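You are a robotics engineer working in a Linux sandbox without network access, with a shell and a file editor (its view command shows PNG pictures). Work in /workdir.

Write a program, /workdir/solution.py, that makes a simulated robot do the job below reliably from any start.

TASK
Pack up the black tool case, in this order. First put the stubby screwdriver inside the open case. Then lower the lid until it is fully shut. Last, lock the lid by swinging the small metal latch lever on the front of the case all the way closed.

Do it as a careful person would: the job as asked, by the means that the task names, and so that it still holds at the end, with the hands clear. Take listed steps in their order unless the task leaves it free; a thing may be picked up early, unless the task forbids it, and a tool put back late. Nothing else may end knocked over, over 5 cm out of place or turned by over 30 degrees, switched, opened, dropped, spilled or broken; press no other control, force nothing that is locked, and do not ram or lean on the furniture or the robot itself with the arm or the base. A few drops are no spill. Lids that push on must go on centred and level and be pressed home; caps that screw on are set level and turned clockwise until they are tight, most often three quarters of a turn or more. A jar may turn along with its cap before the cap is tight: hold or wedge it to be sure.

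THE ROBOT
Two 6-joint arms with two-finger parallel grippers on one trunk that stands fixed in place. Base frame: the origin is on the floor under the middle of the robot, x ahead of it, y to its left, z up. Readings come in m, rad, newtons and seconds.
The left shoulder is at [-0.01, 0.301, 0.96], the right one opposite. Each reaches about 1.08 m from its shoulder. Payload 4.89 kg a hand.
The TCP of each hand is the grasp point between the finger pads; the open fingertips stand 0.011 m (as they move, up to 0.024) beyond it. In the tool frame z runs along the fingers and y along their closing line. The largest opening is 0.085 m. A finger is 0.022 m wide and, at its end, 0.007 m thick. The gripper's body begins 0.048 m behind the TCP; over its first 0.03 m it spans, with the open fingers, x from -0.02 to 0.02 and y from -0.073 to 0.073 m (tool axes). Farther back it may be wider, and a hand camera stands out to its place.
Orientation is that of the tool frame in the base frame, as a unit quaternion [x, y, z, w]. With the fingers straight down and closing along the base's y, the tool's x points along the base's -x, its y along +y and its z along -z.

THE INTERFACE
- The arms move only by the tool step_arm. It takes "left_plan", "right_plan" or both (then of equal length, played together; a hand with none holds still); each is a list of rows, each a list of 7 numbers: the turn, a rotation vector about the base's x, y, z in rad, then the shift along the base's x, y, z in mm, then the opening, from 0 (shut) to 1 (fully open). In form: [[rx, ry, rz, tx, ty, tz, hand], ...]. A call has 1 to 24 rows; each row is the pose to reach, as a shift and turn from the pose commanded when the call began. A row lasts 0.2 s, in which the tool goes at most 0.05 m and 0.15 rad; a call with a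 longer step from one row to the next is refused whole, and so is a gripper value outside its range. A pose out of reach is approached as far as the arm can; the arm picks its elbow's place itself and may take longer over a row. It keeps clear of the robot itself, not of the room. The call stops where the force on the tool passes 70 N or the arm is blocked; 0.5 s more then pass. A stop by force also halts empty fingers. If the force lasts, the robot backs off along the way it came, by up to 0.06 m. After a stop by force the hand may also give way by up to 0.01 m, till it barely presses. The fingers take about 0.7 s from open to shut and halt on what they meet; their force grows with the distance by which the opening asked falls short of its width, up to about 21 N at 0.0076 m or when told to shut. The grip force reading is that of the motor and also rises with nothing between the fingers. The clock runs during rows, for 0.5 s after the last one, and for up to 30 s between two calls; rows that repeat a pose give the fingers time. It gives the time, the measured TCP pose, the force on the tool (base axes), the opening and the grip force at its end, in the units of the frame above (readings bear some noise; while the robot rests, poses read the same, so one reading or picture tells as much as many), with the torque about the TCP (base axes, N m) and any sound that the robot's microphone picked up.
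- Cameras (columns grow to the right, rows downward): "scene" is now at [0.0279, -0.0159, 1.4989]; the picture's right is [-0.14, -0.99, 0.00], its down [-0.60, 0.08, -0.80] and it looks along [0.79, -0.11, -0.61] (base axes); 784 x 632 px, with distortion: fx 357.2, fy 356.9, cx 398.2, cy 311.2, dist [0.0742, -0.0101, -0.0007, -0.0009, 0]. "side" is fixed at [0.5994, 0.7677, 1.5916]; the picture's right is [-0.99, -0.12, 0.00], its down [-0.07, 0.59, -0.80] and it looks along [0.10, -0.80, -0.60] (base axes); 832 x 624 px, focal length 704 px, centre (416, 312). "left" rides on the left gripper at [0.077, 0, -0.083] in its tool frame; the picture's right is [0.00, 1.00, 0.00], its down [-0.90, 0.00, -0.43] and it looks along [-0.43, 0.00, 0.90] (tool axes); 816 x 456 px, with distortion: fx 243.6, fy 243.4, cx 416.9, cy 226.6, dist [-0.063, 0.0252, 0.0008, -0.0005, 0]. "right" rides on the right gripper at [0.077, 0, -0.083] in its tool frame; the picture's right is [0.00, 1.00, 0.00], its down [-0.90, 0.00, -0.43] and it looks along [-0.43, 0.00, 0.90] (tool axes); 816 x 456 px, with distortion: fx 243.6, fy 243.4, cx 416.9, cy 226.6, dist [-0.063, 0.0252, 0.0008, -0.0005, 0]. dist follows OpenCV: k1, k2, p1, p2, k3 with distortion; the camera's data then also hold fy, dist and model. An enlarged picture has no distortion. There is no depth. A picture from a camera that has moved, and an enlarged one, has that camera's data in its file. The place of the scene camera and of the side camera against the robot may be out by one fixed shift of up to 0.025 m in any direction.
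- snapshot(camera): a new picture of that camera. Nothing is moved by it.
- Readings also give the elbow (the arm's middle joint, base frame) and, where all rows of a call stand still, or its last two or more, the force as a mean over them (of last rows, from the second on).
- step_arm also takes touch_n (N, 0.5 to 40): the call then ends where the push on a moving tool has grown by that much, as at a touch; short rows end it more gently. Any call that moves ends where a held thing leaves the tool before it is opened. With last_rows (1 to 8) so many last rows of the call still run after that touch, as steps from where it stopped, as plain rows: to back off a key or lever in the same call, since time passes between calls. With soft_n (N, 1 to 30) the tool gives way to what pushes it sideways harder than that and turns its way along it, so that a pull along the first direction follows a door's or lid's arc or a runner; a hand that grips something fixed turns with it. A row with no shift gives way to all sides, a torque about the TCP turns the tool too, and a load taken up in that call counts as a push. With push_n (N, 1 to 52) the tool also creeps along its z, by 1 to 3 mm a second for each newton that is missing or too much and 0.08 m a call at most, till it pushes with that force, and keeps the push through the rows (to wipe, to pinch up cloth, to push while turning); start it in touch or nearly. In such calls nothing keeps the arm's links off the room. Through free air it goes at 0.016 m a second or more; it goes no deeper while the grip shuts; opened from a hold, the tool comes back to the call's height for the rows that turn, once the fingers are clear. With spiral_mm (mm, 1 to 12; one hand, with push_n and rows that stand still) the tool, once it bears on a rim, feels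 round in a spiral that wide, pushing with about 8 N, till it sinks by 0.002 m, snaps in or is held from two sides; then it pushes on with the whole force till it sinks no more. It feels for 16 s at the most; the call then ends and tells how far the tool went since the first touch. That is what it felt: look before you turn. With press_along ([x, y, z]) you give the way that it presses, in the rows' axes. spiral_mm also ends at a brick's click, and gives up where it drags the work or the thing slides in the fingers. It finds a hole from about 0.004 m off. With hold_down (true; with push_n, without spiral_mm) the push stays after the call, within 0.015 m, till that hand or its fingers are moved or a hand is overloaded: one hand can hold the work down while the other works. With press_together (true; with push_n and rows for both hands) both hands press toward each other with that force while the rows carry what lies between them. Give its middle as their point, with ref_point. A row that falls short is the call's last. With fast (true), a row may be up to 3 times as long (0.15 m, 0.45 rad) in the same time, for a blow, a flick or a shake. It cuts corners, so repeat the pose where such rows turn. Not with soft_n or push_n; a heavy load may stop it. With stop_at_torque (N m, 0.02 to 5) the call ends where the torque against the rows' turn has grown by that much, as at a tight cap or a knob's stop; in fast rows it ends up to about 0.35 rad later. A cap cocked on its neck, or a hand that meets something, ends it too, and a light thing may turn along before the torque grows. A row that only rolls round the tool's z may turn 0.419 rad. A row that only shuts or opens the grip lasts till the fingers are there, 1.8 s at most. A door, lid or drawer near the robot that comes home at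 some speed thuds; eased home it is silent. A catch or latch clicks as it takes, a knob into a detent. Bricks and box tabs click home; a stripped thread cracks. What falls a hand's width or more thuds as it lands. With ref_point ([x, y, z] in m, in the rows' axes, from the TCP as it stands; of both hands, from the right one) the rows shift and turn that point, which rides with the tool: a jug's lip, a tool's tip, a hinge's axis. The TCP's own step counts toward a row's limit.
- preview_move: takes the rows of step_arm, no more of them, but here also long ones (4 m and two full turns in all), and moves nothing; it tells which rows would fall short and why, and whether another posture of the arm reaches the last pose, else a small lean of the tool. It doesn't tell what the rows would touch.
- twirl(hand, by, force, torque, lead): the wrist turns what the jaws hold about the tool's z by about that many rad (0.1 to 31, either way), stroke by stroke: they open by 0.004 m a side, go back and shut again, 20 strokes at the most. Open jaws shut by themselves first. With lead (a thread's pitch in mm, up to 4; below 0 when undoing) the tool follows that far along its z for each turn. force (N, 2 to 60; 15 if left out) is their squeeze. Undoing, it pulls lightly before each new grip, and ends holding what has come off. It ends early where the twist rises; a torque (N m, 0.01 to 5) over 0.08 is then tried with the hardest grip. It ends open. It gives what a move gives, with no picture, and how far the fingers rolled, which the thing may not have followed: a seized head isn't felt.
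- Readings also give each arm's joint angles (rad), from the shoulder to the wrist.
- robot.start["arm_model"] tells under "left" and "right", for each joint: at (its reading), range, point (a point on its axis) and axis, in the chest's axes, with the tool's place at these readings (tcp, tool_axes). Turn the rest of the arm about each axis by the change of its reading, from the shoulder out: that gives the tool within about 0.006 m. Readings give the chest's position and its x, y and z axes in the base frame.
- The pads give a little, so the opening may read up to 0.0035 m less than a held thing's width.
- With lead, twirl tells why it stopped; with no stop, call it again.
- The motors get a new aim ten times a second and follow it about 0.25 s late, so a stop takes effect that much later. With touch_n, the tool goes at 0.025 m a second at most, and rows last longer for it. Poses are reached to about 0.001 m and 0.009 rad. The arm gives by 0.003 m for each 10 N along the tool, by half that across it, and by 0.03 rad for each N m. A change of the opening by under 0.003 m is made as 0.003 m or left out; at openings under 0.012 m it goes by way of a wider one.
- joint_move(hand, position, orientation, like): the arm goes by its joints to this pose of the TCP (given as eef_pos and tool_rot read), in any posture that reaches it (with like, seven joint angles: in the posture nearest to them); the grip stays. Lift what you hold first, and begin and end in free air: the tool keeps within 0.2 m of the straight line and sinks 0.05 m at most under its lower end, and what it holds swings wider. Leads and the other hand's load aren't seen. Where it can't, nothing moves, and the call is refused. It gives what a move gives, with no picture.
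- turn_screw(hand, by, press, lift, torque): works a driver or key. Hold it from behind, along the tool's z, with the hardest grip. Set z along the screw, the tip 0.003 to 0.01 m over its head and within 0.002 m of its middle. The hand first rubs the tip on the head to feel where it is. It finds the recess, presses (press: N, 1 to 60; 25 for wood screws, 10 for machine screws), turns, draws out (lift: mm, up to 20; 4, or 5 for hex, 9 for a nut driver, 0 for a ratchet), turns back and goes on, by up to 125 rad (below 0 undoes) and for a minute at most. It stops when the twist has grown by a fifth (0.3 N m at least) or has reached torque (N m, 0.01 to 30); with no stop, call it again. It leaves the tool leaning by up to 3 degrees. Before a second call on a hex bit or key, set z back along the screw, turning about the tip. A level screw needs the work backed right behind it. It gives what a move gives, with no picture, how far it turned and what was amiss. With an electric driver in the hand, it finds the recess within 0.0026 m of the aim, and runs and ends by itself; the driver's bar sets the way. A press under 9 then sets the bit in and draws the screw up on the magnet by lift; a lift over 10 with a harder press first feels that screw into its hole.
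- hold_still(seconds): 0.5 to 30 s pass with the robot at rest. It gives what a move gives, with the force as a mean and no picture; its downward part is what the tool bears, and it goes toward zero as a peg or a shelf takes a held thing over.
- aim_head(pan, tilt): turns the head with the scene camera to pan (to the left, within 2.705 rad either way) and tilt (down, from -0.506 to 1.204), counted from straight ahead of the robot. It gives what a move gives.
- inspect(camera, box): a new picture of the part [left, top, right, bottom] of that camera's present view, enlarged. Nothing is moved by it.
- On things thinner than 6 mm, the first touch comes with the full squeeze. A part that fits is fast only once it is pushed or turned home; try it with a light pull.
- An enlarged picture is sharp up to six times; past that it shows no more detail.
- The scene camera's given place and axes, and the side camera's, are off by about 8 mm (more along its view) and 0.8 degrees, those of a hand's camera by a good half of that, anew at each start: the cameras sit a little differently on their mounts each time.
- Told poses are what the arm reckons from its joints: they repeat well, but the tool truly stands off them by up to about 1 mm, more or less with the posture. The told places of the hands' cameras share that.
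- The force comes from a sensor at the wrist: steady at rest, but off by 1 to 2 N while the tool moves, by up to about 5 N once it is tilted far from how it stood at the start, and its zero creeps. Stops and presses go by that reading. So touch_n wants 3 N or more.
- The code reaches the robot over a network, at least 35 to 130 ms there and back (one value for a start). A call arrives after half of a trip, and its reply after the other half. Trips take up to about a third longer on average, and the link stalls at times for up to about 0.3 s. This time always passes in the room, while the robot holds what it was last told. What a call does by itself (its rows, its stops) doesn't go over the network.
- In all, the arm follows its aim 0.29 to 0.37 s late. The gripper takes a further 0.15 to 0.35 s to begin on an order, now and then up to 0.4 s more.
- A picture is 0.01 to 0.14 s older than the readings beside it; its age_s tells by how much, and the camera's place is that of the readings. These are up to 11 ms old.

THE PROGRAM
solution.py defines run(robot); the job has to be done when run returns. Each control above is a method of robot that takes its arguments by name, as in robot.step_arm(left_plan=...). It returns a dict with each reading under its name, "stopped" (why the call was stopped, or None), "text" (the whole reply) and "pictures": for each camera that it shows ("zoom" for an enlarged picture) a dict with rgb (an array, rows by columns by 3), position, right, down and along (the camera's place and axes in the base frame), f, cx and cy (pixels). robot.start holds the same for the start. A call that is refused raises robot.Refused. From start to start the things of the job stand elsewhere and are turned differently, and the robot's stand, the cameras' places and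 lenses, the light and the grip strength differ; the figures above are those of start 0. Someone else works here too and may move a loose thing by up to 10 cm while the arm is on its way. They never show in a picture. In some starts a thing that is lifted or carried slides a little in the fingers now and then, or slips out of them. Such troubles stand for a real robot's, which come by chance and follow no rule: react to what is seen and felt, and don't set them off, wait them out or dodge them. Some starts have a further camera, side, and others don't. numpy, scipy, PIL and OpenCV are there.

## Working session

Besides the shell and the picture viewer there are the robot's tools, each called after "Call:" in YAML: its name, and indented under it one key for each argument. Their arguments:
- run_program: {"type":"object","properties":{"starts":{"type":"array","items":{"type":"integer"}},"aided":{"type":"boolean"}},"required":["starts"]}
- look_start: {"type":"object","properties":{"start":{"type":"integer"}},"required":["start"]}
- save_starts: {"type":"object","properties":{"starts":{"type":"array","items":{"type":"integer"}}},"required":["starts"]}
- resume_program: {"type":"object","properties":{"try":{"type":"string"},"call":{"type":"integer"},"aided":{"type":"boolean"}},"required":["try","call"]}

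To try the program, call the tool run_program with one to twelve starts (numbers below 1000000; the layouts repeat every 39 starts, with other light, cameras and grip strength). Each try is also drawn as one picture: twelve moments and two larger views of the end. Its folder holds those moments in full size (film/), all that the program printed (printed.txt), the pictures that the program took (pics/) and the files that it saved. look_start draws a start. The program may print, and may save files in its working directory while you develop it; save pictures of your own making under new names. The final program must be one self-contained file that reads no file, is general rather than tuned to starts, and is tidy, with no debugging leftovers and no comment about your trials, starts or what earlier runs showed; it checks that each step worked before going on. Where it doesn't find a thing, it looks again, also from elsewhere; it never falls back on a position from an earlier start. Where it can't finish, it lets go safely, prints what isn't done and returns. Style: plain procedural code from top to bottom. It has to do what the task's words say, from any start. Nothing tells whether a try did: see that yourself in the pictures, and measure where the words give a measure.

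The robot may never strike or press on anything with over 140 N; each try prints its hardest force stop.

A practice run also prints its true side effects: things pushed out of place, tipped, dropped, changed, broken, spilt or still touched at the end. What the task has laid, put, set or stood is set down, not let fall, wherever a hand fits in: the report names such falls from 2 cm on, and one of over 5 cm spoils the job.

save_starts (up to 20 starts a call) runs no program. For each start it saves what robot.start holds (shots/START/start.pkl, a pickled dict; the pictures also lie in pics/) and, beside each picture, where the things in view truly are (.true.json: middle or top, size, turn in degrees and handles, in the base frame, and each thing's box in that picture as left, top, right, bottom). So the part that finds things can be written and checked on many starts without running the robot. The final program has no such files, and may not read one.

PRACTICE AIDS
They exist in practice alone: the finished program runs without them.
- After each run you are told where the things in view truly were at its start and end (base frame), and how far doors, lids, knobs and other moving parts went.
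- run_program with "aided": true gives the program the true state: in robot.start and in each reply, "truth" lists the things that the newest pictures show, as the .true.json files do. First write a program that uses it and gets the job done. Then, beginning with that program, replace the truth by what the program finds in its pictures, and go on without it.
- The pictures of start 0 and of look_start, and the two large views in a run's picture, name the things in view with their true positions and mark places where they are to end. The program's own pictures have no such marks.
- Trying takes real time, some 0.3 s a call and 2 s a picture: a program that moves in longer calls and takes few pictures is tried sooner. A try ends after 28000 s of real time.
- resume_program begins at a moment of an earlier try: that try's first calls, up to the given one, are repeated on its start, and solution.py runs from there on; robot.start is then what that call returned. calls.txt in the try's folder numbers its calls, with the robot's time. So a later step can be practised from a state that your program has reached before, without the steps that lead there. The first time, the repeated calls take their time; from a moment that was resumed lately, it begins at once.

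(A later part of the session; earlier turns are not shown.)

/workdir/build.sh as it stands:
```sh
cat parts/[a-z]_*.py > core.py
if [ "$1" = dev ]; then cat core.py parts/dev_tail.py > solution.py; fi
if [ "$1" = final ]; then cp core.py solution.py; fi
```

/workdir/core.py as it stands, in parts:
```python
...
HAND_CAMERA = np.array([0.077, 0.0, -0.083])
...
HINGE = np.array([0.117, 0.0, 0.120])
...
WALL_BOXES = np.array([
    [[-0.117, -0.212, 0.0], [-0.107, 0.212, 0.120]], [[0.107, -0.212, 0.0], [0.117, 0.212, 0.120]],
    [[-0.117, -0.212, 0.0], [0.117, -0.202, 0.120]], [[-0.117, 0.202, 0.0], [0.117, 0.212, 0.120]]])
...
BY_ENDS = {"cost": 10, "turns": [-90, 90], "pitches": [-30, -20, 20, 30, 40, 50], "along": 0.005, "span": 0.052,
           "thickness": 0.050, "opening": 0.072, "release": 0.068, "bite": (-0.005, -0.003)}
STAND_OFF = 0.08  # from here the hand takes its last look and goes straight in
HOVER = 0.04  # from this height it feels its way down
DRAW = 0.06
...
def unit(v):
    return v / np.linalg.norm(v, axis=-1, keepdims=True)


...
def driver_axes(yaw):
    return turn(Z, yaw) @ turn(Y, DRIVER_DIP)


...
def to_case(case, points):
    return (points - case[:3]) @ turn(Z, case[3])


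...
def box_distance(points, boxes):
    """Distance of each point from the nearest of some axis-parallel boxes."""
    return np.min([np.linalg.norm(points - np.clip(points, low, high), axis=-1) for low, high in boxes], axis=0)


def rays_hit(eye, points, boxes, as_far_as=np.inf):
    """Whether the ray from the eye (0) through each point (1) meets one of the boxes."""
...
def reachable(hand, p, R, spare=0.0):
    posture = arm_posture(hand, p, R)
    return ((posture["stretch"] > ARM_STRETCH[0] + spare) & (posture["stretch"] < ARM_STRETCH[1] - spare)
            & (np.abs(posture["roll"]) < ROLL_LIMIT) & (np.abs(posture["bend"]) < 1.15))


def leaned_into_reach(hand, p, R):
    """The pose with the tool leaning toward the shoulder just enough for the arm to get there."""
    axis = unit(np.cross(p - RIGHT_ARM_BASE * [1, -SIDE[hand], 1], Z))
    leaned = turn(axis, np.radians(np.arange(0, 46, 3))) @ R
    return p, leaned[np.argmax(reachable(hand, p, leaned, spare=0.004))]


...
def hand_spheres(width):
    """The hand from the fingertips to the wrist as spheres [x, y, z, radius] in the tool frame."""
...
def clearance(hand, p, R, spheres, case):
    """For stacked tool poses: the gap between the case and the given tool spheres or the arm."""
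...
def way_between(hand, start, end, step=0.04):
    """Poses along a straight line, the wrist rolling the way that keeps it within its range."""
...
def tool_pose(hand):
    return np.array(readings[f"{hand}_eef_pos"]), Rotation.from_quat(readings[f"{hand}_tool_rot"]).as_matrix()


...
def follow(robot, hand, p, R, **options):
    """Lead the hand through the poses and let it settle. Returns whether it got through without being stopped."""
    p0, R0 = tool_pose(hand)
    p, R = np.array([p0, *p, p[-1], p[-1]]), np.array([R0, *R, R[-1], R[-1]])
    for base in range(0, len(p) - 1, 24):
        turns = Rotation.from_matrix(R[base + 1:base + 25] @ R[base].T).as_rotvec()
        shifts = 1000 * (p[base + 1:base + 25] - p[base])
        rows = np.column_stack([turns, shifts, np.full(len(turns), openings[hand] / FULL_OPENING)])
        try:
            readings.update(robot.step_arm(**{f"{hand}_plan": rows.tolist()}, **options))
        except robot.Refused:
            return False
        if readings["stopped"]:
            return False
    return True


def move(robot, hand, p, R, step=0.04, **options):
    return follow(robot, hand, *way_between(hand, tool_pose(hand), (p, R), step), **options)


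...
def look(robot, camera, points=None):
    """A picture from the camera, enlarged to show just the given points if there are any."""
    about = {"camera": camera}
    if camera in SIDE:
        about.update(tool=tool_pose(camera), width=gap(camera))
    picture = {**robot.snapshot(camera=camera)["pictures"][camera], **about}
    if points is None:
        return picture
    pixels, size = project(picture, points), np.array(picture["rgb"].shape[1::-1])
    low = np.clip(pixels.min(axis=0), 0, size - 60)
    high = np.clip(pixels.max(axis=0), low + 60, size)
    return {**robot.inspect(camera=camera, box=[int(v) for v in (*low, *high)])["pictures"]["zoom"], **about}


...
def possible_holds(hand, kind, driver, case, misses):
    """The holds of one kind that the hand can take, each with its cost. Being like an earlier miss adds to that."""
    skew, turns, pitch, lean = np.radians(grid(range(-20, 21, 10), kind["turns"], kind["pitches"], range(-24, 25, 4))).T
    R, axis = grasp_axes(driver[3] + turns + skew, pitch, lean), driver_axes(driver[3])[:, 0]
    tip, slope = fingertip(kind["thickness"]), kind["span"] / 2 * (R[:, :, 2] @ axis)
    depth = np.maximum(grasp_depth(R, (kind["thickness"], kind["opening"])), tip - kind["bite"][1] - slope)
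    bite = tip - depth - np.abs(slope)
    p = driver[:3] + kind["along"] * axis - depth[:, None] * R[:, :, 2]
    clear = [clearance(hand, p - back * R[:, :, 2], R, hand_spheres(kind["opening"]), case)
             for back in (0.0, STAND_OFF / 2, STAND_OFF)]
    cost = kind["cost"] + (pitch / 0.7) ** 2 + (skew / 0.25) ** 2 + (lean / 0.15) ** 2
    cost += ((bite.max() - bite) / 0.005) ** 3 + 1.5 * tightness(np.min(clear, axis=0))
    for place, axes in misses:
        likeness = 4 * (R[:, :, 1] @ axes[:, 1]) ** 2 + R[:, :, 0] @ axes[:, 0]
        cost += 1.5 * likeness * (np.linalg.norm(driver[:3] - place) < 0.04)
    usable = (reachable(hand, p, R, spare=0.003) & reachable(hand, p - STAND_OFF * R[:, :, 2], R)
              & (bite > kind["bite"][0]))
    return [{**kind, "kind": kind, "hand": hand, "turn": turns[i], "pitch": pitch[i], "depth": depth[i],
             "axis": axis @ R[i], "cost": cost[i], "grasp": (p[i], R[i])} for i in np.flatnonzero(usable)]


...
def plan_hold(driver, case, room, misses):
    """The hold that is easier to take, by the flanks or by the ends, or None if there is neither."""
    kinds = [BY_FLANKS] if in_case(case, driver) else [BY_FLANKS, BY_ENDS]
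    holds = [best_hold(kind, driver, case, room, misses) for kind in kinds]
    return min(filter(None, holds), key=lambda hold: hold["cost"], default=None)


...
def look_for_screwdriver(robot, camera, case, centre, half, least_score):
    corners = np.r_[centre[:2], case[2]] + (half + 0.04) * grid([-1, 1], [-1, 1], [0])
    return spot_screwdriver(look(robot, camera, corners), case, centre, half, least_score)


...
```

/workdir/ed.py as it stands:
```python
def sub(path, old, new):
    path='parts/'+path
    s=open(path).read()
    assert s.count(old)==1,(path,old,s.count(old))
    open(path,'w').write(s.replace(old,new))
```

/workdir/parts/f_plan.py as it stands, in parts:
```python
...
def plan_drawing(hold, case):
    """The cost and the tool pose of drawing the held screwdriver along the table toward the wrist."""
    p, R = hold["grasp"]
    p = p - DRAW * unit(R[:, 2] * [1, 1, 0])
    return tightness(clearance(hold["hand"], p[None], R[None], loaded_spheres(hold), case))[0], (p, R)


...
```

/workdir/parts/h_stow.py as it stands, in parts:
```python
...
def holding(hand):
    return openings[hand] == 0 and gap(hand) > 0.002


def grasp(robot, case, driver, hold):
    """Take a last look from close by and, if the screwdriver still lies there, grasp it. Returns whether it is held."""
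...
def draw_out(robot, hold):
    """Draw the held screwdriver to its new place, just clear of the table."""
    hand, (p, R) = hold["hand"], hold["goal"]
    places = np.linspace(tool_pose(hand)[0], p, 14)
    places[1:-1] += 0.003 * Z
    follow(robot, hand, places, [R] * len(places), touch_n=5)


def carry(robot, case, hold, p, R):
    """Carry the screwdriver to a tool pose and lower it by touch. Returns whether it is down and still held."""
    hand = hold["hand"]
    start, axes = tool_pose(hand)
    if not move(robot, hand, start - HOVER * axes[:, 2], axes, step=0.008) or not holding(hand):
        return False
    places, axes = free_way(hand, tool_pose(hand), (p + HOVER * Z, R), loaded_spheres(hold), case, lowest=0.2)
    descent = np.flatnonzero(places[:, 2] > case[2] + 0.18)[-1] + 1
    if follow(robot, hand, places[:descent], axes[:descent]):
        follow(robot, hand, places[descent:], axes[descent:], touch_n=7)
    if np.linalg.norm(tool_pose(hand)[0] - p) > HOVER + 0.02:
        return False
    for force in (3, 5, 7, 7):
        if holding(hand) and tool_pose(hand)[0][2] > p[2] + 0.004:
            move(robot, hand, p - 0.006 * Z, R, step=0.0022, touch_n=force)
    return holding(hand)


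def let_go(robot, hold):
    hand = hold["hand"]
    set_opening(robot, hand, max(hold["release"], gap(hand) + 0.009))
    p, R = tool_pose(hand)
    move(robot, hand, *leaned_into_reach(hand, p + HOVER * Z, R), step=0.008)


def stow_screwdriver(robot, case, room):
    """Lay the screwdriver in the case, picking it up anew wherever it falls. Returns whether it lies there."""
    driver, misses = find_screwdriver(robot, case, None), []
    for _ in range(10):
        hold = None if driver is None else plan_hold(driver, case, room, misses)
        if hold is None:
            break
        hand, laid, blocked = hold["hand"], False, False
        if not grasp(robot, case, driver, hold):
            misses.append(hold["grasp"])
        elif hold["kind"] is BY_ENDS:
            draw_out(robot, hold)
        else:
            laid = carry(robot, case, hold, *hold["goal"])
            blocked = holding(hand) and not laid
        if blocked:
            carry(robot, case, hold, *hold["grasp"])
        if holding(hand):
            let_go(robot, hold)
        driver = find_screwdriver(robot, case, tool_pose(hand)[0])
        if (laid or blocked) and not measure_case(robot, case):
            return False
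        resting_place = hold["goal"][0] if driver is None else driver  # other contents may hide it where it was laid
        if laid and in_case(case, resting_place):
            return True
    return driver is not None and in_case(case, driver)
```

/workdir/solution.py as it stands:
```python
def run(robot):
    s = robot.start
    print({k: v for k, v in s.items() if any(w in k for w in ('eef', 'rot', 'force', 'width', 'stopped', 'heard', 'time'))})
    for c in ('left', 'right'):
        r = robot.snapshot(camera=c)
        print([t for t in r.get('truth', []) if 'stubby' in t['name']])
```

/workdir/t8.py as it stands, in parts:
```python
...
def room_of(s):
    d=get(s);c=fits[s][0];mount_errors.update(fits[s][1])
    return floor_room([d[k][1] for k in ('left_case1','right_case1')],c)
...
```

```bash
cd /workdir && python3 - <<'E'
from ed import sub
sub('f_plan.py','''    p, R = hold["grasp"]
    p = p - DRAW * unit(R[:, 2] * [1, 1, 0])
''','''    start, R = hold["grasp"]
    p = start - DRAW * unit(R[:, 2] * [1, 1, 0])
    if to_case(case, p)[0] < min(to_case(case, start)[0], -HINGE[0]):  # the table may end just before the case
        return np.inf, None
''')
sub('h_stow.py','''def carry(robot, case, hold, p, R):''','''def rise(robot, hand):
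    p, R = tool_pose(hand)
    return move(robot, hand, *leaned_into_reach(hand, p + HOVER * Z, R), step=0.008)


def carry(robot, case, hold, p, R):''')
sub('h_stow.py','''    start, axes = tool_pose(hand)
    if not move(robot, hand, start - HOVER * axes[:, 2], axes, step=0.008) or not holding(hand):
''','''    if not rise(robot, hand) or not holding(hand):
''')
sub('h_stow.py','''    p, R = tool_pose(hand)
    move(robot, hand, *leaned_into_reach(hand, p + HOVER * Z, R), step=0.008)
''','''    rise(robot, hand)
''')
sub('h_stow.py','''        if not grasp(robot, case, driver, hold):
            misses.append(hold["grasp"])
        elif hold["kind"] is BY_ENDS:
            draw_out(robot, hold)
        else:
            laid = carry(robot, case, hold, *hold["goal"])
            blocked = holding(hand) and not laid
        if blocked:
            carry(robot, case, hold, *hold["grasp"])
        if holding(hand):
            let_go(robot, hold)
''','''        if grasp(robot, case, driver, hold):
            if hold["kind"] is BY_ENDS:
                draw_out(robot, hold)
            else:
                laid = carry(robot, case, hold, *hold["goal"])
                blocked = holding(hand) and not laid
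            if blocked:
                carry(robot, case, hold, *hold["grasp"])
            if holding(hand):
                let_go(robot, hold)
            else:
                print("The screwdriver slipped out of the fingers; looking for it again.")
        else:
            print("The screwdriver could not be grasped where it was seen; looking for it again.")
            misses.append(hold["grasp"])
''')
E
sh build.sh dev; cat t13.py | head -40
```

```text
from t8 import *
from multiprocessing import Pool
room=room_of(39)
def row(a):
    cx,x,y=a;c=np.array([cx,-.15,.76,0,np.radians(80)]);out=[]
    for yaw in range(0,360,20):
        h=plan_hold(np.r_[c[0]+x,c[1]+y,.7765,np.radians(yaw)],c,room,[])
        out.append(' --' if h is None else '%s%2.0f'%(('e' if h['along'] else 'g') if h['hand']=='left' else ('E' if h['along'] else 'G'),h['cost']))
    return 'case %.2f rel %5.2f %.3f r %.2f '%(c[0],x,y,np.hypot(cx+x-.06,c[1]+y-.42))+' '.join(out)
if __name__=='__main__':
  J=[(.87,.03,.211+d) for d in (.02,.03,.04,.06)]+[(.97,.03,.251),(.97,.03,.35),(.97,.08,.35),(.97,.1,.35),(.97,.12,.35),(.97,.135,.35),(.92,.14,.27)]
  for r in Pool(2).map(row,J): print(r)
```

```bash
cd /workdir && cat > t30.py <<'E'
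from t8 import *
from multiprocessing import Pool
room=room_of(39)
def row(seed):
    g=np.random.default_rng(seed)
    c=np.array([g.choice([.77,.82,.87,.92,.97]),g.choice([-.15,-.1,-.05]),.76,0,np.radians(80)])
    while True:
        d=np.r_[c[0]+g.uniform(-.14,.2),c[1]+.211+g.uniform(.02,.12),.7765,g.uniform(0,6.283)]
        tip=d[:3]+.073*driver_axes(d[3])[:,0]
        if d[0]<1.12 and box_distance(to_case(c,tip),np.array([[[-.117,-.212,0],[.117,.212,.12]]]))>.004: break
    h=plan_hold(d,c,room,[])
    if h is None: return (seed,'none',np.round(to_case(c,d[:3])[:2],3),round(np.degrees(d[3])),c[0])
    p,R=h['grasp'];P,RR=way_between(h['hand'],(p,R),leaned_into_reach(h['hand'],p+HOVER*Z,R),.008)
    S=hand_spheres(h['thickness'])
    return (seed,'e' if h['along'] else 'g',clearance(h['hand'],p[None],R[None],S,c)[0],clearance(h['hand'],P,RR,S,c).min(),reachable(h['hand'],P,RR).all(),np.degrees(Rotation.from_matrix(RR[-1]@R.T).magnitude()))
if __name__=='__main__':
    r=Pool(2).map(row,range(240))
    ok=[x for x in r if x[1]!='none']
    print(len(ok),'ends',sum(x[1]=='e' for x in ok),'unreach',sum(not x[4] for x in ok),'max lean',max(x[5] for x in ok))
    for x in sorted(ok,key=lambda x:x[3])[:6]: print(x)
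    for x in r:
        if x[1]=='none': print(x)
E
time python3 t30.py
```

```text
228 ends 25 unreach 0 max lean 3.000000000000008
(199, 'g', np.float64(0.0059057136866907155), np.float64(0.0059057136866907155), np.True_, np.float64(4.144989540053724e-16))
(192, 'e', np.float64(0.006573283866814693), np.float64(0.006573283866814693), np.True_, np.float64(1.7777024821178754e-14))
(200, 'g', np.float64(0.0066339834479192715), np.float64(0.0066339834479192715), np.True_, np.float64(2.8638965769411876e-15))
(156, 'g', np.float64(0.008067901505132327), np.float64(0.008067901505132327), np.True_, np.float64(2.9540070987998524e-15))
(189, 'g', np.float64(0.008132847550203274), np.float64(0.008132847550203274), np.True_, np.float64(9.270073934308047e-15))
(136, 'g', np.float64(0.008230253944263903), np.float64(0.008133545862756428), np.True_, np.float64(3.0000000000000004))
(8, 'none', array([0.2, 0.3]), 284, np.float64(0.92))
(12, 'none', array([0.2, 0.2]), 65, np.float64(0.92))
(15, 'none', array([0.1, 0.3]), 16, np.float64(0.97))
(63, 'none', array([0.2, 0.3]), 182, np.float64(0.87))
(80, 'none', array([-0.1,  0.2]), 214, np.float64(0.97))
(87, 'none', array([0.1, 0.2]), 173, np.float64(0.92))
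(132, 'none', array([0.1, 0.3]), 318, np.float64(0.97))
(161, 'none', array([0.1, 0.3]), 94, np.float64(0.97))
(179, 'none', array([0.1, 0.2]), 115, np.float64(0.97))
(208, 'none', array([0.1, 0.3]), 197, np.float64(0.97))
(235, 'none', array([-0.1,  0.2]), 36, np.float64(0.92))
(237, 'none', array([0.1, 0.2]), 17, np.float64(0.92))
real	1m11.506s
user	2m13.850s
sys	0m3.020s
```

```bash
cd /workdir && cat t8.py | head -30; cat t17.py | head -30
```

```text
from t2 import *
import json,sys
fits=pickle.load(open('fits.pkl','rb'))
def room_of(s):
    d=get(s);c=fits[s][0];mount_errors.update(fits[s][1])
    return floor_room([d[k][1] for k in ('left_case1','right_case1')],c)
def layout(s):
    th={}
    for f in glob.glob(f'shots/{s}/pics/*.true.json'):
        for t in json.load(open(f))['things']: th[t['name']]=t
    if 'stubby screwdriver' not in th: return None
    return true_case({'truth':th}),true_driver({'truth':th})

def describe(h,c,room):
    if h is None: return 'NONE'
    (p,R),(q,S),hand=h['grasp'],h['goal'],h['hand'];ls=loaded_spheres(h)
    P,RR=free_way(hand,(p-HOVER*R[:,2],R),(q+HOVER*Z,S),ls,c,lowest=.2)
    return '%s %s pitch %3.0f lean %3.0f depth %.0f clr %3.0f cost %.1f | lay %s lean %3.0f clr %.0f cost %.1f | way %d %.0f %d back %.0f'%(hand,'ENDS' if h['along'] else 'grip',np.degrees(h['pitch']),np.degrees(np.arcsin(R[2,1])),h['depth']*1000,1000*clearance(hand,p[None],R[None],hand_spheres(h['opening']),c)[0],h['cost'],
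      to_case(c,q)[:2]*100,np.degrees(np.arcsin(S[2,1])),1000*clearance(hand,q[None],S[None],ls,c)[0],plan_laying(h,c,room)[0],len(P),1000*clearance(hand,P,RR,ls,c).min(),(~reachable(hand,P,RR)).sum(),100*(P[:,0].min()-c[0]))
if __name__=='__main__':
  room=room_of(39)
  for s in [int(a) for a in sys.argv[1:]]:
    c,d=layout(s);t0=time.time();h=plan_hold(d,c,room,[]);t1=time.time()
    print(s,c[:2]*100,(d-c[:4])[:2]*100,describe(h,c,room),'%.1f'%(t1-t0))
from t8 import *
from multiprocessing import Pool
room=room_of(39)
def job(s):
    l=layout(s)
    if l is None: return s,None
    c,d=l;rng=np.random.default_rng(s);out=[]
    while len(out)<12:
        a=rng.uniform(0,6.283);m=rng.uniform(.05,.1)
        e=d+[m*np.cos(a),m*np.sin(a),0,rng.uniform(-.26,.26)]
        pts=e[:3]+np.outer(DRIVER_SPHERES[:,0],turn(Z,e[3])@X)
        if (box_distance(to_case(c,pts),np.array([[[-.117,-.212,0],[.117,.212,.12]]]))-DRIVER_SPHERES[:,1]).min()<.003: continue
        h=plan_hold(e,c,room,[])
        r=np.hypot(e[0]-.06,e[1]-.42);w=box_distance(to_case(c,e[:3]),WALL_BOXES)
        out.append((r,w,None if h is None else (h['along'],h['cost'],np.degrees(h['pitch']),np.degrees(np.arcsin(h['grasp'][1][2,1]))),e,c))
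    return s,(np.hypot(d[0]-.06,d[1]-.42),out)
if __name__=='__main__':
    res=dict(Pool(2).map(job,[0,2,9,11,12,15,20,32,33]));pickle.dump(res,open('moved.pkl','wb'))
    for s,v in res.items():
        if v: print(s,'%.2f'%v[0],' '.join(('--(%.2f,%.2f)'%(r,w) if h is None else 'E%.0f(p%.0f,l%.0f,%.2f,%.2f)'%(h[1],h[2],h[3],r,w) if h[0] else 'g%.0f'%h[1]) for r,w,h,_,_ in v[1]))
        else: print(s,'unknown')
```

```bash
cd /workdir && sed -e 's/while len(out)<12/while len(out)<24/' -e 's/\[0,2,9,11,12,15,20,32,33\]/range(39)/' t17.py | head -19 > t31.py && cat >> t31.py <<'E'
    n=b=0
    for s,v in res.items():
        if not v: print(s,'unknown'); continue
        bad=[(round(r,3),round(float(w),3),np.round(to_case(c,e[:3])[:2]*1000).tolist(),round(np.degrees(e[3]))) for r,w,h,e,c in v[1] if h is None]
        n+=len(v[1]);b+=len(bad)
        if bad: print(s,bad)
    print(b,n)
E
sed -i '/^    for s,v in res.items():$/{x;s/^/x/;/^x$/{x;d};x}' t31.py; tail -12 t31.py | cut -c1-100; time python3 t31.py | sed 's/np.float64//g'
```

```text
        r=np.hypot(e[0]-.06,e[1]-.42);w=box_distance(to_case(c,e[:3]),WALL_BOXES)
        out.append((r,w,None if h is None else (h['along'],h['cost'],np.degrees(h['pitch']),np.degre
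    return s,(np.hypot(d[0]-.06,d[1]-.42),out)
if __name__=='__main__':
    res=dict(Pool(2).map(job,range(39)));pickle.dump(res,open('moved.pkl','wb'))
    n=b=0
    for s,v in res.items():
        if not v: print(s,'unknown'); continue
        bad=[(round(r,3),round(float(w),3),np.round(to_case(c,e[:3])[:2]*1000).tolist(),round(np.deg
        n+=len(v[1]);b+=len(bad)
        if bad: print(s,bad)
    print(b,n)
20 [((1.015), 0.059, [175.0, 222.0], -181)]
1 936
real	7m8.121s
user	13m8.272s
sys	0m19.670s
```

```bash
cd /workdir && sh build.sh final && awk 'length>120' solution.py; cp solution.py final_v2.py; sed -n '/step 1: the screwdriver/,/steps 2 and 3/p' solution.py
```

```text
# ---------------------------------------------------------------- step 1: the screwdriver

def holding(hand):
    return openings[hand] == 0 and gap(hand) > 0.002


def grasp(robot, case, driver, hold):
    """Take a last look from close by and, if the screwdriver still lies there, grasp it. Returns whether it is held."""
    hand, (p, R) = hold["hand"], hold["grasp"]
    if not travel(robot, hand, p - STAND_OFF * R[:, 2], R, hold["opening"], case):
        return False
    seen = look_for_screwdriver(robot, hand, case, driver, 0.04, LIKELY_MATCH)
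    if seen is None or np.linalg.norm((seen - driver)[:3]) > 0.01 or np.cos(seen[3] - driver[3]) < np.cos(0.26):
        return False
    if move(robot, hand, p + (seen - driver)[:3] / 2, R, step=0.004, touch_n=4):
        set_opening(robot, hand, 0.0)
        if abs(gap(hand) - hold["thickness"]) < 0.012:
            return True
    set_opening(robot, hand, hold["opening"])
    move(robot, hand, p - STAND_OFF * R[:, 2], R, step=0.012)
    return False


def draw_out(robot, hold):
    """Draw the held screwdriver to its new place, just clear of the table."""
    hand, (p, R) = hold["hand"], hold["goal"]
    places = np.linspace(tool_pose(hand)[0], p, 14)
    places[1:-1] += 0.003 * Z
    follow(robot, hand, places, [R] * len(places), touch_n=5)


def rise(robot, hand):
    p, R = tool_pose(hand)
    return move(robot, hand, *leaned_into_reach(hand, p + HOVER * Z, R), step=0.008)


def carry(robot, case, hold, p, R):
    """Carry the screwdriver to a tool pose and lower it by touch. Returns whether it is down and still held."""
    hand = hold["hand"]
    if not rise(robot, hand) or not holding(hand):
        return False
    places, axes = free_way(hand, tool_pose(hand), (p + HOVER * Z, R), loaded_spheres(hold), case, lowest=0.2)
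    descent = np.flatnonzero(places[:, 2] > case[2] + 0.18)[-1] + 1
    if follow(robot, hand, places[:descent], axes[:descent]):
        follow(robot, hand, places[descent:], axes[descent:], touch_n=7)
    if np.linalg.norm(tool_pose(hand)[0] - p) > HOVER + 0.02:
        return False
    for force in (3, 5, 7, 7):
        if holding(hand) and tool_pose(hand)[0][2] > p[2] + 0.004:
            move(robot, hand, p - 0.006 * Z, R, step=0.0022, touch_n=force)
    return holding(hand)


def let_go(robot, hold):
    hand = hold["hand"]
    set_opening(robot, hand, max(hold["release"], gap(hand) + 0.009))
    rise(robot, hand)


def stow_screwdriver(robot, case, room):
    """Lay the screwdriver in the case, picking it up anew wherever it falls. Returns whether it lies there."""
    driver, misses = find_screwdriver(robot, case, None), []
    for _ in range(10):
        hold = None if driver is None else plan_hold(driver, case, room, misses)
        if hold is None:
            break
        hand, laid, blocked = hold["hand"], False, False
        if grasp(robot, case, driver, hold):
            if hold["kind"] is BY_ENDS:
                draw_out(robot, hold)
            else:
                laid = carry(robot, case, hold, *hold["goal"])
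                blocked = holding(hand) and not laid
            if blocked:
                carry(robot, case, hold, *hold["grasp"])
            if holding(hand):
                let_go(robot, hold)
            else:
                print("The screwdriver slipped out of the fingers; looking for it again.")
        else:
            print("The screwdriver could not be grasped where it was seen; looking for it again.")
            misses.append(hold["grasp"])
        driver = find_screwdriver(robot, case, tool_pose(hand)[0])
        if (laid or blocked) and not measure_case(robot, case):
            return False
        resting_place = hold["goal"][0] if driver is None else driver  # other contents may hide it where it was laid
        if laid and in_case(case, resting_place):
            return True
    return driver is not None and in_case(case, driver)


# ---------------------------------------------------------------- steps 2 and 3: the lid and the latch
```

Call:
run_program:
  starts: [390,391,392,394,399,404,405,408,409,410,422,423]

```text
start 390: the program ran to its end; ended at 269 s after 107 calls; force stops 0; side effects: none; picture: runs/022_start390/film.png
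truly, at the start (base frame, m): stubby screwdriver middle [0.99, 0.236, 0.776], turned 59.0 degrees; tool case top [0.97, -0.15, 0.768], turned -90.0 degrees; tool case lid middle [1.093, -0.15, 1.001], turned to 80.0 degrees (shut 0.0, open 105.0); tool case latch middle [0.843, -0.319, 0.858], turned to 80.0 degrees (shut 0.0, open 80.0)
truly, at the end (base frame, m): stubby screwdriver middle [0.968, -0.088, 0.784], turned -46.0 degrees; tool case top [0.97, -0.15, 0.768], turned -90.0 degrees; tool case lid middle [0.969, -0.15, 0.907], turned to -0.0 degrees (shut 0.0, open 105.0); tool case latch middle [0.843, -0.29, 0.881], turned to -0.0 degrees (shut 0.0, open 80.0)
truly, parts that move: tool case lid turns from 0 (shut) to 105 (open) degrees: 80 at the start, -0 to 80.3 on the way, -0 at the end; tool case latch turns from 0 (shut) to 80 (open) degrees: 80 at the start, -0 to 80 on the way, -0 at the end
The screwdriver slipped out of the fingers; looking for it again.
Done: the screwdriver is in the case, the lid is shut and the latch is closed.

start 391: the program ran to its end; ended at 229 s after 95 calls; force stops 0; side effects: none; picture: runs/022_start391/film.png
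truly, at the start (base frame, m): stubby screwdriver middle [0.75, 0.2, 0.776], turned -90.0 degrees; tool case top [0.77, -0.15, 0.768], turned -90.0 degrees; tool case lid middle [0.893, -0.15, 1.001], turned to 80.0 degrees (shut 0.0, open 105.0); tool case latch middle [0.643, -0.319, 0.858], turned to 80.0 degrees (shut 0.0, open 80.0)
truly, at the end (base frame, m): stubby screwdriver middle [0.732, -0.108, 0.784], turned -134.0 degrees; tool case top [0.77, -0.15, 0.768], turned -90.0 degrees; tool case lid middle [0.769, -0.15, 0.907], turned to -0.0 degrees (shut 0.0, open 105.0); tool case latch middle [0.643, -0.29, 0.881], turned to -0.0 degrees (shut 0.0, open 80.0)
truly, parts that move: tool case lid turns from 0 (shut) to 105 (open) degrees: 80 at the start, 0 to 80.1 on the way, -0 at the end; tool case latch turns from 0 (shut) to 80 (open) degrees: 80 at the start, -0 to 80 on the way, -0 at the end
Done: the screwdriver is in the case, the lid is shut and the latch is closed.

start 392: the program ran to its end; ended at 230 s after 93 calls; force stops 0; side effects: none; picture: runs/022_start392/film.png
truly, at the start (base frame, m): stubby screwdriver middle [0.953, 0.16, 0.776], turned 17.0 degrees; tool case top [0.77, -0.15, 0.768], turned -90.0 degrees; tool case lid middle [0.893, -0.15, 1.001], turned to 80.0 degrees (shut 0.0, open 105.0); tool case latch middle [0.643, -0.319, 0.858], turned to 80.0 degrees (shut 0.0, open 80.0)
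truly, at the end (base frame, m): stubby screwdriver middle [0.787, -0.112, 0.784], turned 46.0 degrees; tool case top [0.77, -0.15, 0.768], turned -90.0 degrees; tool case lid middle [0.769, -0.15, 0.907], turned to -0.0 degrees (shut 0.0, open 105.0); tool case latch middle [0.643, -0.29, 0.881], turned to -0.0 degrees (shut 0.0, open 80.0)
truly, parts that move: tool case lid turns from 0 (shut) to 105 (open) degrees: 80 at the start, -0 to 80.3 on the way, -0 at the end; tool case latch turns from 0 (shut) to 80 (open) degrees: 80 at the start, -0 to 80 on the way, -0 at the end
Done: the screwdriver is in the case, the lid is shut and the latch is closed.

start 394: the program ran to its end; ended at 300 s after 112 calls; force stops 0; side effects: none; picture: runs/022_start394/film.png
truly, at the start (base frame, m): stubby screwdriver middle [0.806, 0.206, 0.776], turned 9.0 degrees; tool case top [0.92, -0.15, 0.768], turned -90.0 degrees; tool case lid middle [1.043, -0.15, 1.001], turned to 80.0 degrees (shut 0.0, open 105.0); tool case latch middle [0.793, -0.319, 0.858], turned to 80.0 degrees (shut 0.0, open 80.0)
truly, at the end (base frame, m): stubby screwdriver middle [0.959, -0.146, 0.784], turned -42.0 degrees; tool case top [0.92, -0.15, 0.768], turned -90.0 degrees; tool case lid middle [0.919, -0.15, 0.907], turned to -0.0 degrees (shut 0.0, open 105.0); tool case latch middle [0.793, -0.29, 0.881], turned to -0.0 degrees (shut 0.0, open 80.0)
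truly, parts that move: tool case lid turns from 0 (shut) to 105 (open) degrees: 80 at the start, -0 to 80.1 on the way, -0 at the end; tool case latch turns from 0 (shut) to 80 (open) degrees: 80 at the start, -0 to 80 on the way, -0 at the end
The screwdriver could not be grasped where it was seen; looking for it again.
Done: the screwdriver is in the case, the lid is shut and the latch is closed.

start 399: the program ran to its end; ended at 257 s after 104 calls; force stops 0; side effects: none; picture: runs/022_start399/film.png
truly, at the start (base frame, m): stubby screwdriver middle [0.994, 0.131, 0.776], turned 45.0 degrees; tool case top [0.92, -0.15, 0.768], turned -90.0 degrees; tool case lid middle [1.043, -0.15, 1.001], turned to 80.0 degrees (shut 0.0, open 105.0); tool case latch middle [0.793, -0.319, 0.858], turned to 80.0 degrees (shut 0.0, open 80.0)
truly, at the end (base frame, m): stubby screwdriver middle [0.923, -0.11, 0.784], turned 133.0 degrees; tool case top [0.92, -0.15, 0.768], turned -90.0 degrees; tool case lid middle [0.919, -0.15, 0.907], turned to -0.0 degrees (shut 0.0, open 105.0); tool case latch middle [0.793, -0.29, 0.881], turned to -0.0 degrees (shut 0.0, open 80.0)
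truly, parts that move: tool case lid turns from 0 (shut) to 105 (open) degrees: 80 at the start, 0 to 80.3 on the way, -0 at the end; tool case latch turns from 0 (shut) to 80 (open) degrees: 80 at the start, -0 to 80 on the way, -0 at the end
The screwdriver slipped out of the fingers; looking for it again.
Done: the screwdriver is in the case, the lid is shut and the latch is closed.

start 404: the program ran to its end; ended at 233 s after 93 calls; force stops 0; side effects: none; picture: runs/022_start404/film.png
truly, at the start (base frame, m): stubby screwdriver middle [0.728, 0.491, 0.776], turned 131.0 degrees; tool case top [0.87, -0.05, 0.768], turned -90.0 degrees; tool case lid middle [0.993, -0.05, 1.001], turned to 80.0 degrees (shut 0.0, open 105.0); tool case latch middle [0.743, -0.219, 0.858], turned to 80.0 degrees (shut 0.0, open 80.0)
truly, at the end (base frame, m): stubby screwdriver middle [0.851, 0.013, 0.784], turned 105.0 degrees; tool case top [0.87, -0.05, 0.768], turned -90.0 degrees; tool case lid middle [0.869, -0.05, 0.907], turned to -0.0 degrees (shut 0.0, open 105.0); tool case latch middle [0.743, -0.19, 0.881], turned to -0.0 degrees (shut 0.0, open 80.0)
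truly, parts that move: tool case lid turns from 0 (shut) to 105 (open) degrees: 80 at the start, -0 to 80 on the way, -0 at the end; tool case latch turns from 0 (shut) to 80 (open) degrees: 80 at the start, -0 to 80 on the way, -0 at the end
Done: the screwdriver is in the case, the lid is shut and the latch is closed.

start 405: the program ran to its end; ended at 238 s after 98 calls; force stops 0; side effects: none; picture: runs/022_start405/film.png
truly, at the start (base frame, m): stubby screwdriver middle [0.877, 0.17, 0.776], turned -19.0 degrees; tool case top [0.87, -0.1, 0.768], turned -90.0 degrees; tool case lid middle [0.993, -0.1, 1.001], turned to 80.0 degrees (shut 0.0, open 105.0); tool case latch middle [0.743, -0.269, 0.858], turned to 80.0 degrees (shut 0.0, open 80.0)
truly, at the end (base frame, m): stubby screwdriver middle [0.88, -0.1, 0.784], turned -67.0 degrees; tool case top [0.87, -0.1, 0.768], turned -90.0 degrees; tool case lid middle [0.869, -0.1, 0.907], turned to -0.0 degrees (shut 0.0, open 105.0); tool case latch middle [0.743, -0.24, 0.881], turned to -0.0 degrees (shut 0.0, open 80.0)
truly, parts that move: tool case lid turns from 0 (shut) to 105 (open) degrees: 80 at the start, -0 to 80.2 on the way, -0 at the end; tool case latch turns from 0 (shut) to 80 (open) degrees: 80 at the start, -0 to 80 on the way, -0 at the end
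The screwdriver could not be grasped where it was seen; looking for it again.
Done: the screwdriver is in the case, the lid is shut and the latch is closed.

start 408: the program ran to its end; ended at 245 s after 94 calls; force stops 0; side effects: none; picture: runs/022_start408/film.png
truly, at the start (base frame, m): stubby screwdriver middle [1.024, 0.262, 0.776], turned 23.0 degrees; tool case top [0.92, -0.15, 0.768], turned -90.0 degrees; tool case lid middle [1.043, -0.15, 1.001], turned to 80.0 degrees (shut 0.0, open 105.0); tool case latch middle [0.793, -0.319, 0.858], turned to 80.0 degrees (shut 0.0, open 80.0)
truly, at the end (base frame, m): stubby screwdriver middle [0.943, -0.132, 0.784], turned -60.0 degrees; tool case top [0.92, -0.15, 0.768], turned -90.0 degrees; tool case lid middle [0.919, -0.15, 0.907], turned to -0.0 degrees (shut 0.0, open 105.0); tool case latch middle [0.793, -0.29, 0.881], turned to -0.0 degrees (shut 0.0, open 80.0)
truly, parts that move: tool case lid turns from 0 (shut) to 105 (open) degrees: 80 at the start, -0 to 80.1 on the way, -0 at the end; tool case latch turns from 0 (shut) to 80 (open) degrees: 80 at the start, -0 to 80 on the way, -0 at the end
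Done: the screwdriver is in the case, the lid is shut and the latch is closed.

start 409: the program ran to its end; ended at 307 s after 128 calls; force stops 0; side effects: none; picture: runs/022_start409/film.png
truly, at the start (base frame, m): stubby screwdriver middle [0.79, 0.18, 0.776], turned 115.0 degrees; tool case top [0.77, -0.1, 0.768], turned -90.0 degrees; tool case lid middle [0.893, -0.1, 1.001], turned to 80.0 degrees (shut 0.0, open 105.0); tool case latch middle [0.643, -0.269, 0.858], turned to 80.0 degrees (shut 0.0, open 80.0)
truly, at the end (base frame, m): stubby screwdriver middle [0.762, -0.057, 0.777], turned 102.0 degrees; tool case top [0.77, -0.1, 0.768], turned -90.0 degrees; tool case lid middle [0.769, -0.1, 0.907], turned to -0.0 degrees (shut 0.0, open 105.0); tool case latch middle [0.643, -0.24, 0.881], turned to -0.0 degrees (shut 0.0, open 80.0)
truly, parts that move: tool case lid turns from 0 (shut) to 105 (open) degrees: 80 at the start, -0 to 80.4 on the way, -0 at the end; tool case latch turns from 0 (shut) to 80 (open) degrees: 80 at the start, -0 to 80 on the way, -0 at the end
The screwdriver could not be grasped where it was seen; looking for it again.
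The screwdriver slipped out of the fingers; looking for it again.
The screwdriver could not be grasped where it was seen; looking for it again.
The screwdriver could not be grasped where it was seen; looking for it again.
Done: the screwdriver is in the case, the lid is shut and the latch is closed.

start 410: the program ran to its end; ended at 232 s after 92 calls; force stops 0; side effects: none; picture: runs/022_start410/film.png
truly, at the start (base frame, m): stubby screwdriver middle [0.957, 0.221, 0.776], turned -174.0 degrees; tool case top [0.87, -0.05, 0.768], turned -90.0 degrees; tool case lid middle [0.993, -0.05, 1.001], turned to 80.0 degrees (shut 0.0, open 105.0); tool case latch middle [0.743, -0.219, 0.858], turned to 80.0 degrees (shut 0.0, open 80.0)
truly, at the end (base frame, m): stubby screwdriver middle [0.869, 0.021, 0.784], turned 104.0 degrees; tool case top [0.87, -0.05, 0.768], turned -90.0 degrees; tool case lid middle [0.869, -0.05, 0.907], turned to -0.0 degrees (shut 0.0, open 105.0); tool case latch middle [0.743, -0.19, 0.881], turned to -0.0 degrees (shut 0.0, open 80.0)
truly, parts that move: tool case lid turns from 0 (shut) to 105 (open) degrees: 80 at the start, -0 to 80.1 on the way, -0 at the end; tool case latch turns from 0 (shut) to 80 (open) degrees: 80 at the start, -0 to 80 on the way, -0 at the end
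Done: the screwdriver is in the case, the lid is shut and the latch is closed.

start 422: the program ran to its end; ended at 233 s after 93 calls; force stops 0; side effects: none; picture: runs/022_start422/film.png
truly, at the start (base frame, m): stubby screwdriver middle [1.021, 0.177, 0.776], turned -104.0 degrees; tool case top [0.92, -0.15, 0.768], turned -90.0 degrees; tool case lid middle [1.043, -0.15, 1.001], turned to 80.0 degrees (shut 0.0, open 105.0); tool case latch middle [0.793, -0.319, 0.858], turned to 80.0 degrees (shut 0.0, open 80.0)
truly, at the end (base frame, m): stubby screwdriver middle [0.892, -0.107, 0.784], turned -136.0 degrees; tool case top [0.92, -0.15, 0.768], turned -90.0 degrees; tool case lid middle [0.919, -0.15, 0.907], turned to -0.0 degrees (shut 0.0, open 105.0); tool case latch middle [0.793, -0.29, 0.881], turned to -0.0 degrees (shut 0.0, open 80.0)
truly, parts that move: tool case lid turns from 0 (shut) to 105 (open) degrees: 80 at the start, 0 to 80.2 on the way, -0 at the end; tool case latch turns from 0 (shut) to 80 (open) degrees: 80 at the start, -0 to 80 on the way, -0 at the end
Done: the screwdriver is in the case, the lid is shut and the latch is closed.

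start 423: the program ran to its end; ended at 244 s after 94 calls; force stops 0; side effects: none; picture: runs/022_start423/film.png
truly, at the start (base frame, m): stubby screwdriver middle [0.721, 0.127, 0.776], turned 161.0 degrees; tool case top [0.82, -0.15, 0.768], turned -90.0 degrees; tool case lid middle [0.943, -0.15, 1.001], turned to 80.0 degrees (shut 0.0, open 105.0); tool case latch middle [0.693, -0.319, 0.858], turned to 80.0 degrees (shut 0.0, open 80.0)
truly, at the end (base frame, m): stubby screwdriver middle [0.814, -0.108, 0.784], turned 125.0 degrees; tool case top [0.82, -0.15, 0.768], turned -90.0 degrees; tool case lid middle [0.819, -0.15, 0.907], turned to -0.0 degrees (shut 0.0, open 105.0); tool case latch middle [0.693, -0.29, 0.881], turned to -0.0 degrees (shut 0.0, open 80.0)
truly, parts that move: tool case lid turns from 0 (shut) to 105 (open) degrees: 80 at the start, -0 to 80.2 on the way, -0 at the end; tool case latch turns from 0 (shut) to 80 (open) degrees: 80 at the start, -0 to 80 on the way, -0 at the end
Done: the screwdriver is in the case, the lid is shut and the latch is closed.
```

```bash
cd /workdir && cat > sheet.py <<'E'
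import glob,cv2,numpy as np,sys
rows=[]
for s in sys.argv[1:]:
    fs=sorted(glob.glob(f'runs/{s}/pics/*zoom*.png'))[8:-8]
    ims=[]
    for f in fs:
        im=cv2.imread(f); h,w=im.shape[:2]; k=min(390/w,220/h); im=cv2.resize(im,None,fx=k,fy=k,interpolation=cv2.INTER_AREA)
        c=np.zeros((225,395,3),np.uint8); c[:im.shape[0],:im.shape[1]]=im; cv2.putText(c,s[-3:]+' '+f.split('/')[-1][:3],(4,18),0,0.6,(0,255,0),2); ims.append(c)
    while len(ims)%4: ims.append(ims[0]*0)
    rows+=[np.hstack(ims[i:i+4]) for i in range(0,len(ims),4)]
cv2.imwrite('sheet17.png',np.vstack(rows))
E
python3 sheet.py 022_start409 022_start394; sed -n 34,92p runs/022_start409/calls.txt | sed 's/ s / /;s/step_arm/m/;s/snapshot/s/;s/inspect/I/' | tr '\n' ';'
```

```text
34 86.9 m;35 86.9 s;36 87.0 I;37 92.7 m;38 92.8 s;39 92.9 I;40 99.3 m;41 101.5 m;42 103.5 m;43 106.1 m;44 109.1 m;45 109.2 s;46 109.2 I;47 114.7 m;48 114.7 s;49 114.8 I;50 121.6 m;51 123.5 m;52 125.8 m;53 127.5 m;54 130.9 m;55 131.0 s;56 131.1 I;57 140.6 m;58 143.1 m;59 143.2 s;60 143.3 I;61 147.2 m;62 147.3 s;63 147.4 I;64 154.0 m;65 154.1 s;66 154.1 I;67 158.5 m;68 158.6 s;69 158.7 I;70 167.5 m;71 169.4 m;72 169.4 s;73 169.5 I;74 176.2 m;75 178.2 m;76 180.4 m;77 186.0 m;78 186.9 m;79 192.5 m;80 197.0 m;81 198.8 m;82 201.0 m;83 204.4 m;84 204.5 s;85 204.6 I;86 212.4 m;87 213.3 m;88 213.4 s;89 213.5 I;90 217.9 m;91 218.0 s;92 218.1 I;
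```

View /workdir/sheet17.png

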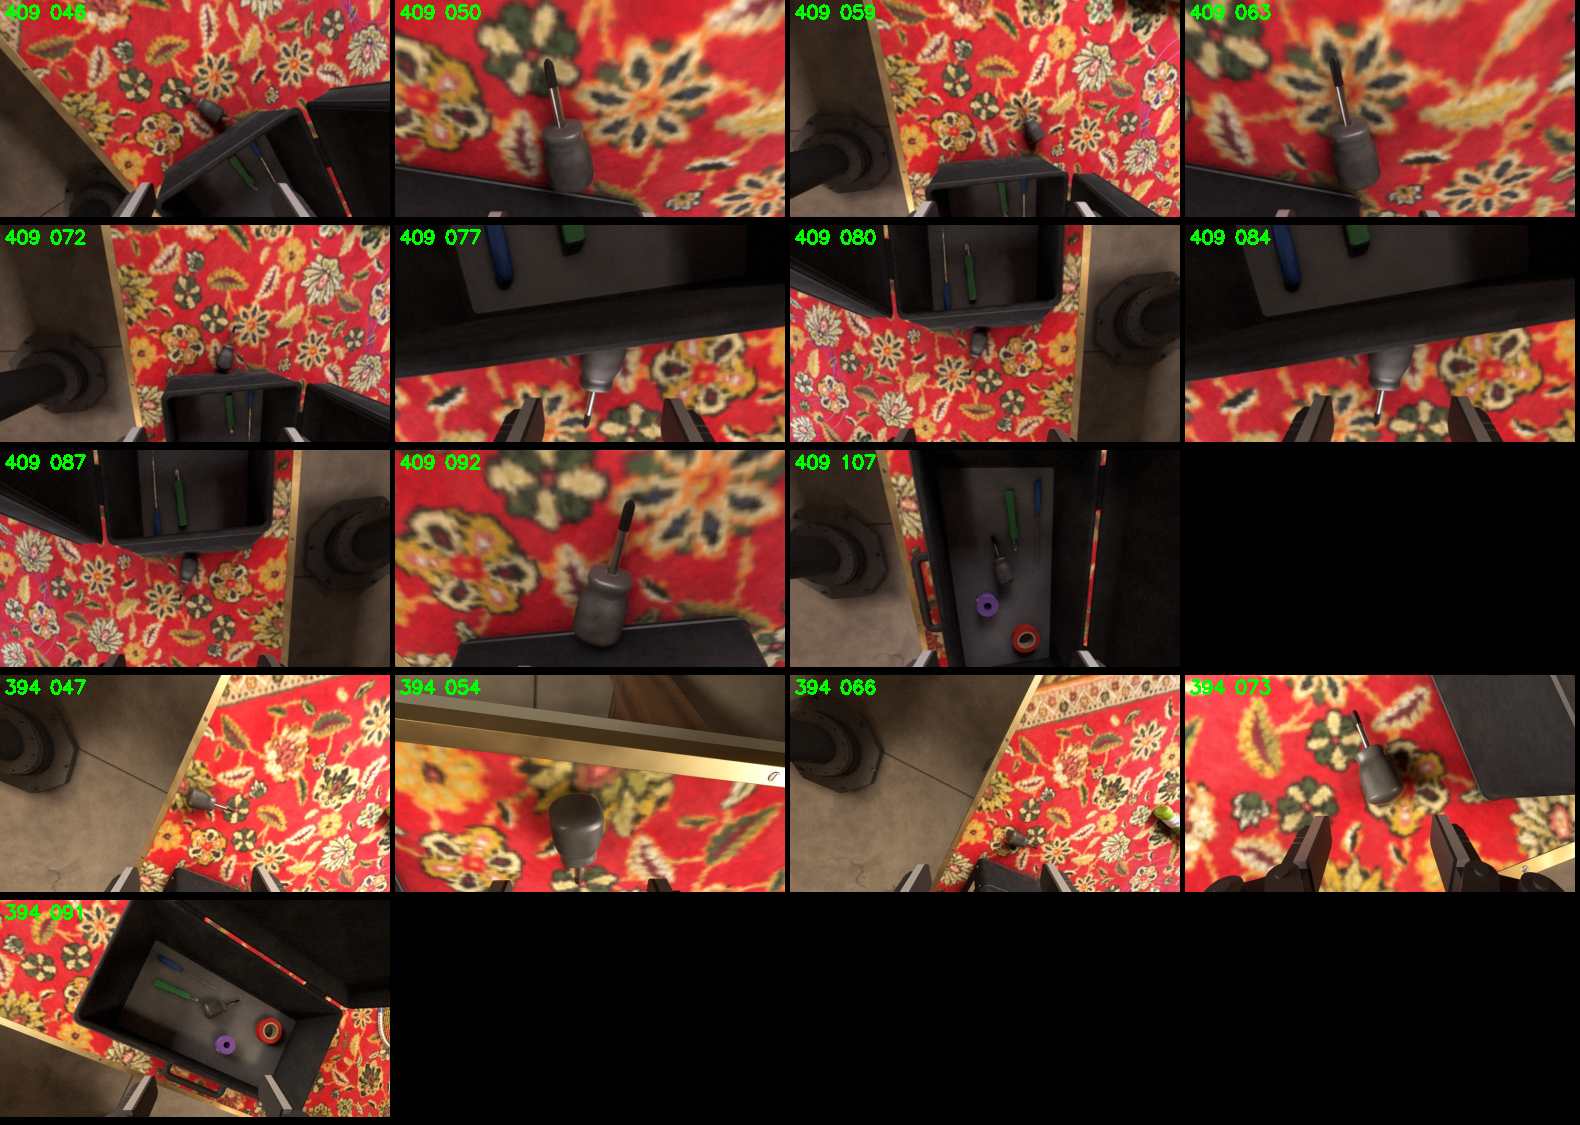

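```bash
cd /workdir && cat > t32.py <<'E'
from t8 import *
room=room_of(39)
c=np.array([.77,-.1,.76,0,np.radians(80)])
for y in (.138,.145,.155,.17,.19):
  for yaw in (80,100,-90):
    d=np.r_[.77,y+(.055 if yaw<0 else 0),.7765,np.radians(yaw)]
    h=plan_hold(d,c,room,[])
    print(y,yaw,h and (h['hand'],h['along'],round(np.degrees(h['turn'])),round(np.degrees(h['pitch'])),round(float(h['cost']),1),h.get('hidden')))
E
python3 t32.py > a.txt; python3 - <<'E'
from ed import sub
sub('f_plan.py','''    cost = kind["cost"] + (pitch / 0.7) ** 2 + (skew / 0.25) ** 2 + (lean / 0.15) ** 2
''','''    eyes = to_case(case, p - STAND_OFF * R[:, :, 2] + R @ HAND_CAMERA)
    ends = to_case(case, driver[:3] + np.outer([-0.024, 0.045], axis))
    hidden = np.any([rays_hit(end, eyes, WALL_BOXES, as_far_as=1.0) for end in ends], axis=0)
    cost = kind["cost"] + (pitch / 0.7) ** 2 + (skew / 0.25) ** 2 + (lean / 0.15) ** 2 + 3 * hidden
''')
sub('f_plan.py','''             "axis": axis @ R[i], "cost": cost[i], "grasp": (p[i], R[i])} for i in np.flatnonzero(usable)]
''','''             "axis": axis @ R[i], "hidden": hidden[i], "cost": cost[i], "grasp": (p[i], R[i])}
            for i in np.flatnonzero(usable)]
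''')
sub('h_stow.py','''    """Take a last look from close by and, if the screwdriver still lies there, grasp it. Returns whether it is held."""
''','''    """Grasp the screwdriver, after a last look from close by unless a wall hides it. Returns whether it is held."""
''')
sub('h_stow.py','''    seen = look_for_screwdriver(''','''    seen = driver if hold["hidden"] else look_for_screwdriver(''')
E
sh build.sh dev; awk 'length>120' core.py; python3 t32.py > b.txt; paste a.txt b.txt
```

```text
0.138 80 ('left', 0.0, 0, 10, 5.6, None)	0.138 80 ('left', 0.0, 180, -30, 5.6, np.False_)
0.138 100 ('left', 0.0, 0, 10, 5.6, None)	0.138 100 ('left', 0.0, 0, 30, 5.6, np.False_)
0.138 -90 ('left', 0.0, 0, -10, 0.1, None)	0.138 -90 ('left', 0.0, 0, -10, 0.1, np.False_)
0.145 80 ('left', 0.0, 180, -30, 2.9, None)	0.145 80 ('left', 0.0, 180, -30, 2.9, np.False_)
0.145 100 ('left', 0.0, 180, -30, 2.9, None)	0.145 100 ('left', 0.0, 180, -30, 2.9, np.False_)
0.145 -90 ('left', 0.0, 0, -10, 0.1, None)	0.145 -90 ('left', 0.0, 0, -10, 0.1, np.False_)
0.155 80 ('left', 0.0, 180, -20, 0.9, None)	0.155 80 ('left', 0.0, 180, -20, 0.9, np.False_)
0.155 100 ('left', 0.0, 180, -20, 0.9, None)	0.155 100 ('left', 0.0, 180, -20, 0.9, np.False_)
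0.155 -90 ('left', 0.0, 0, -10, 0.1, None)	0.155 -90 ('left', 0.0, 0, -10, 0.1, np.False_)
0.17 80 ('left', 0.0, 180, -20, 0.5, None)	0.17 80 ('left', 0.0, 180, -20, 0.5, np.False_)
0.17 100 ('left', 0.0, 180, -20, 0.5, None)	0.17 100 ('left', 0.0, 180, -20, 0.5, np.False_)
0.17 -90 ('left', 0.0, 0, -10, 0.1, None)	0.17 -90 ('left', 0.0, 0, -10, 0.1, np.False_)
0.19 80 ('left', 0.0, 180, -10, 0.1, None)	0.19 80 ('left', 0.0, 180, -10, 0.1, np.False_)
0.19 100 ('left', 0.0, 180, -10, 0.1, None)	0.19 100 ('left', 0.0, 180, -10, 0.1, np.False_)
0.19 -90 ('left', 0.0, 0, -10, 0.1, None)	0.19 -90 ('left', 0.0, 0, -10, 0.1, np.False_)
```

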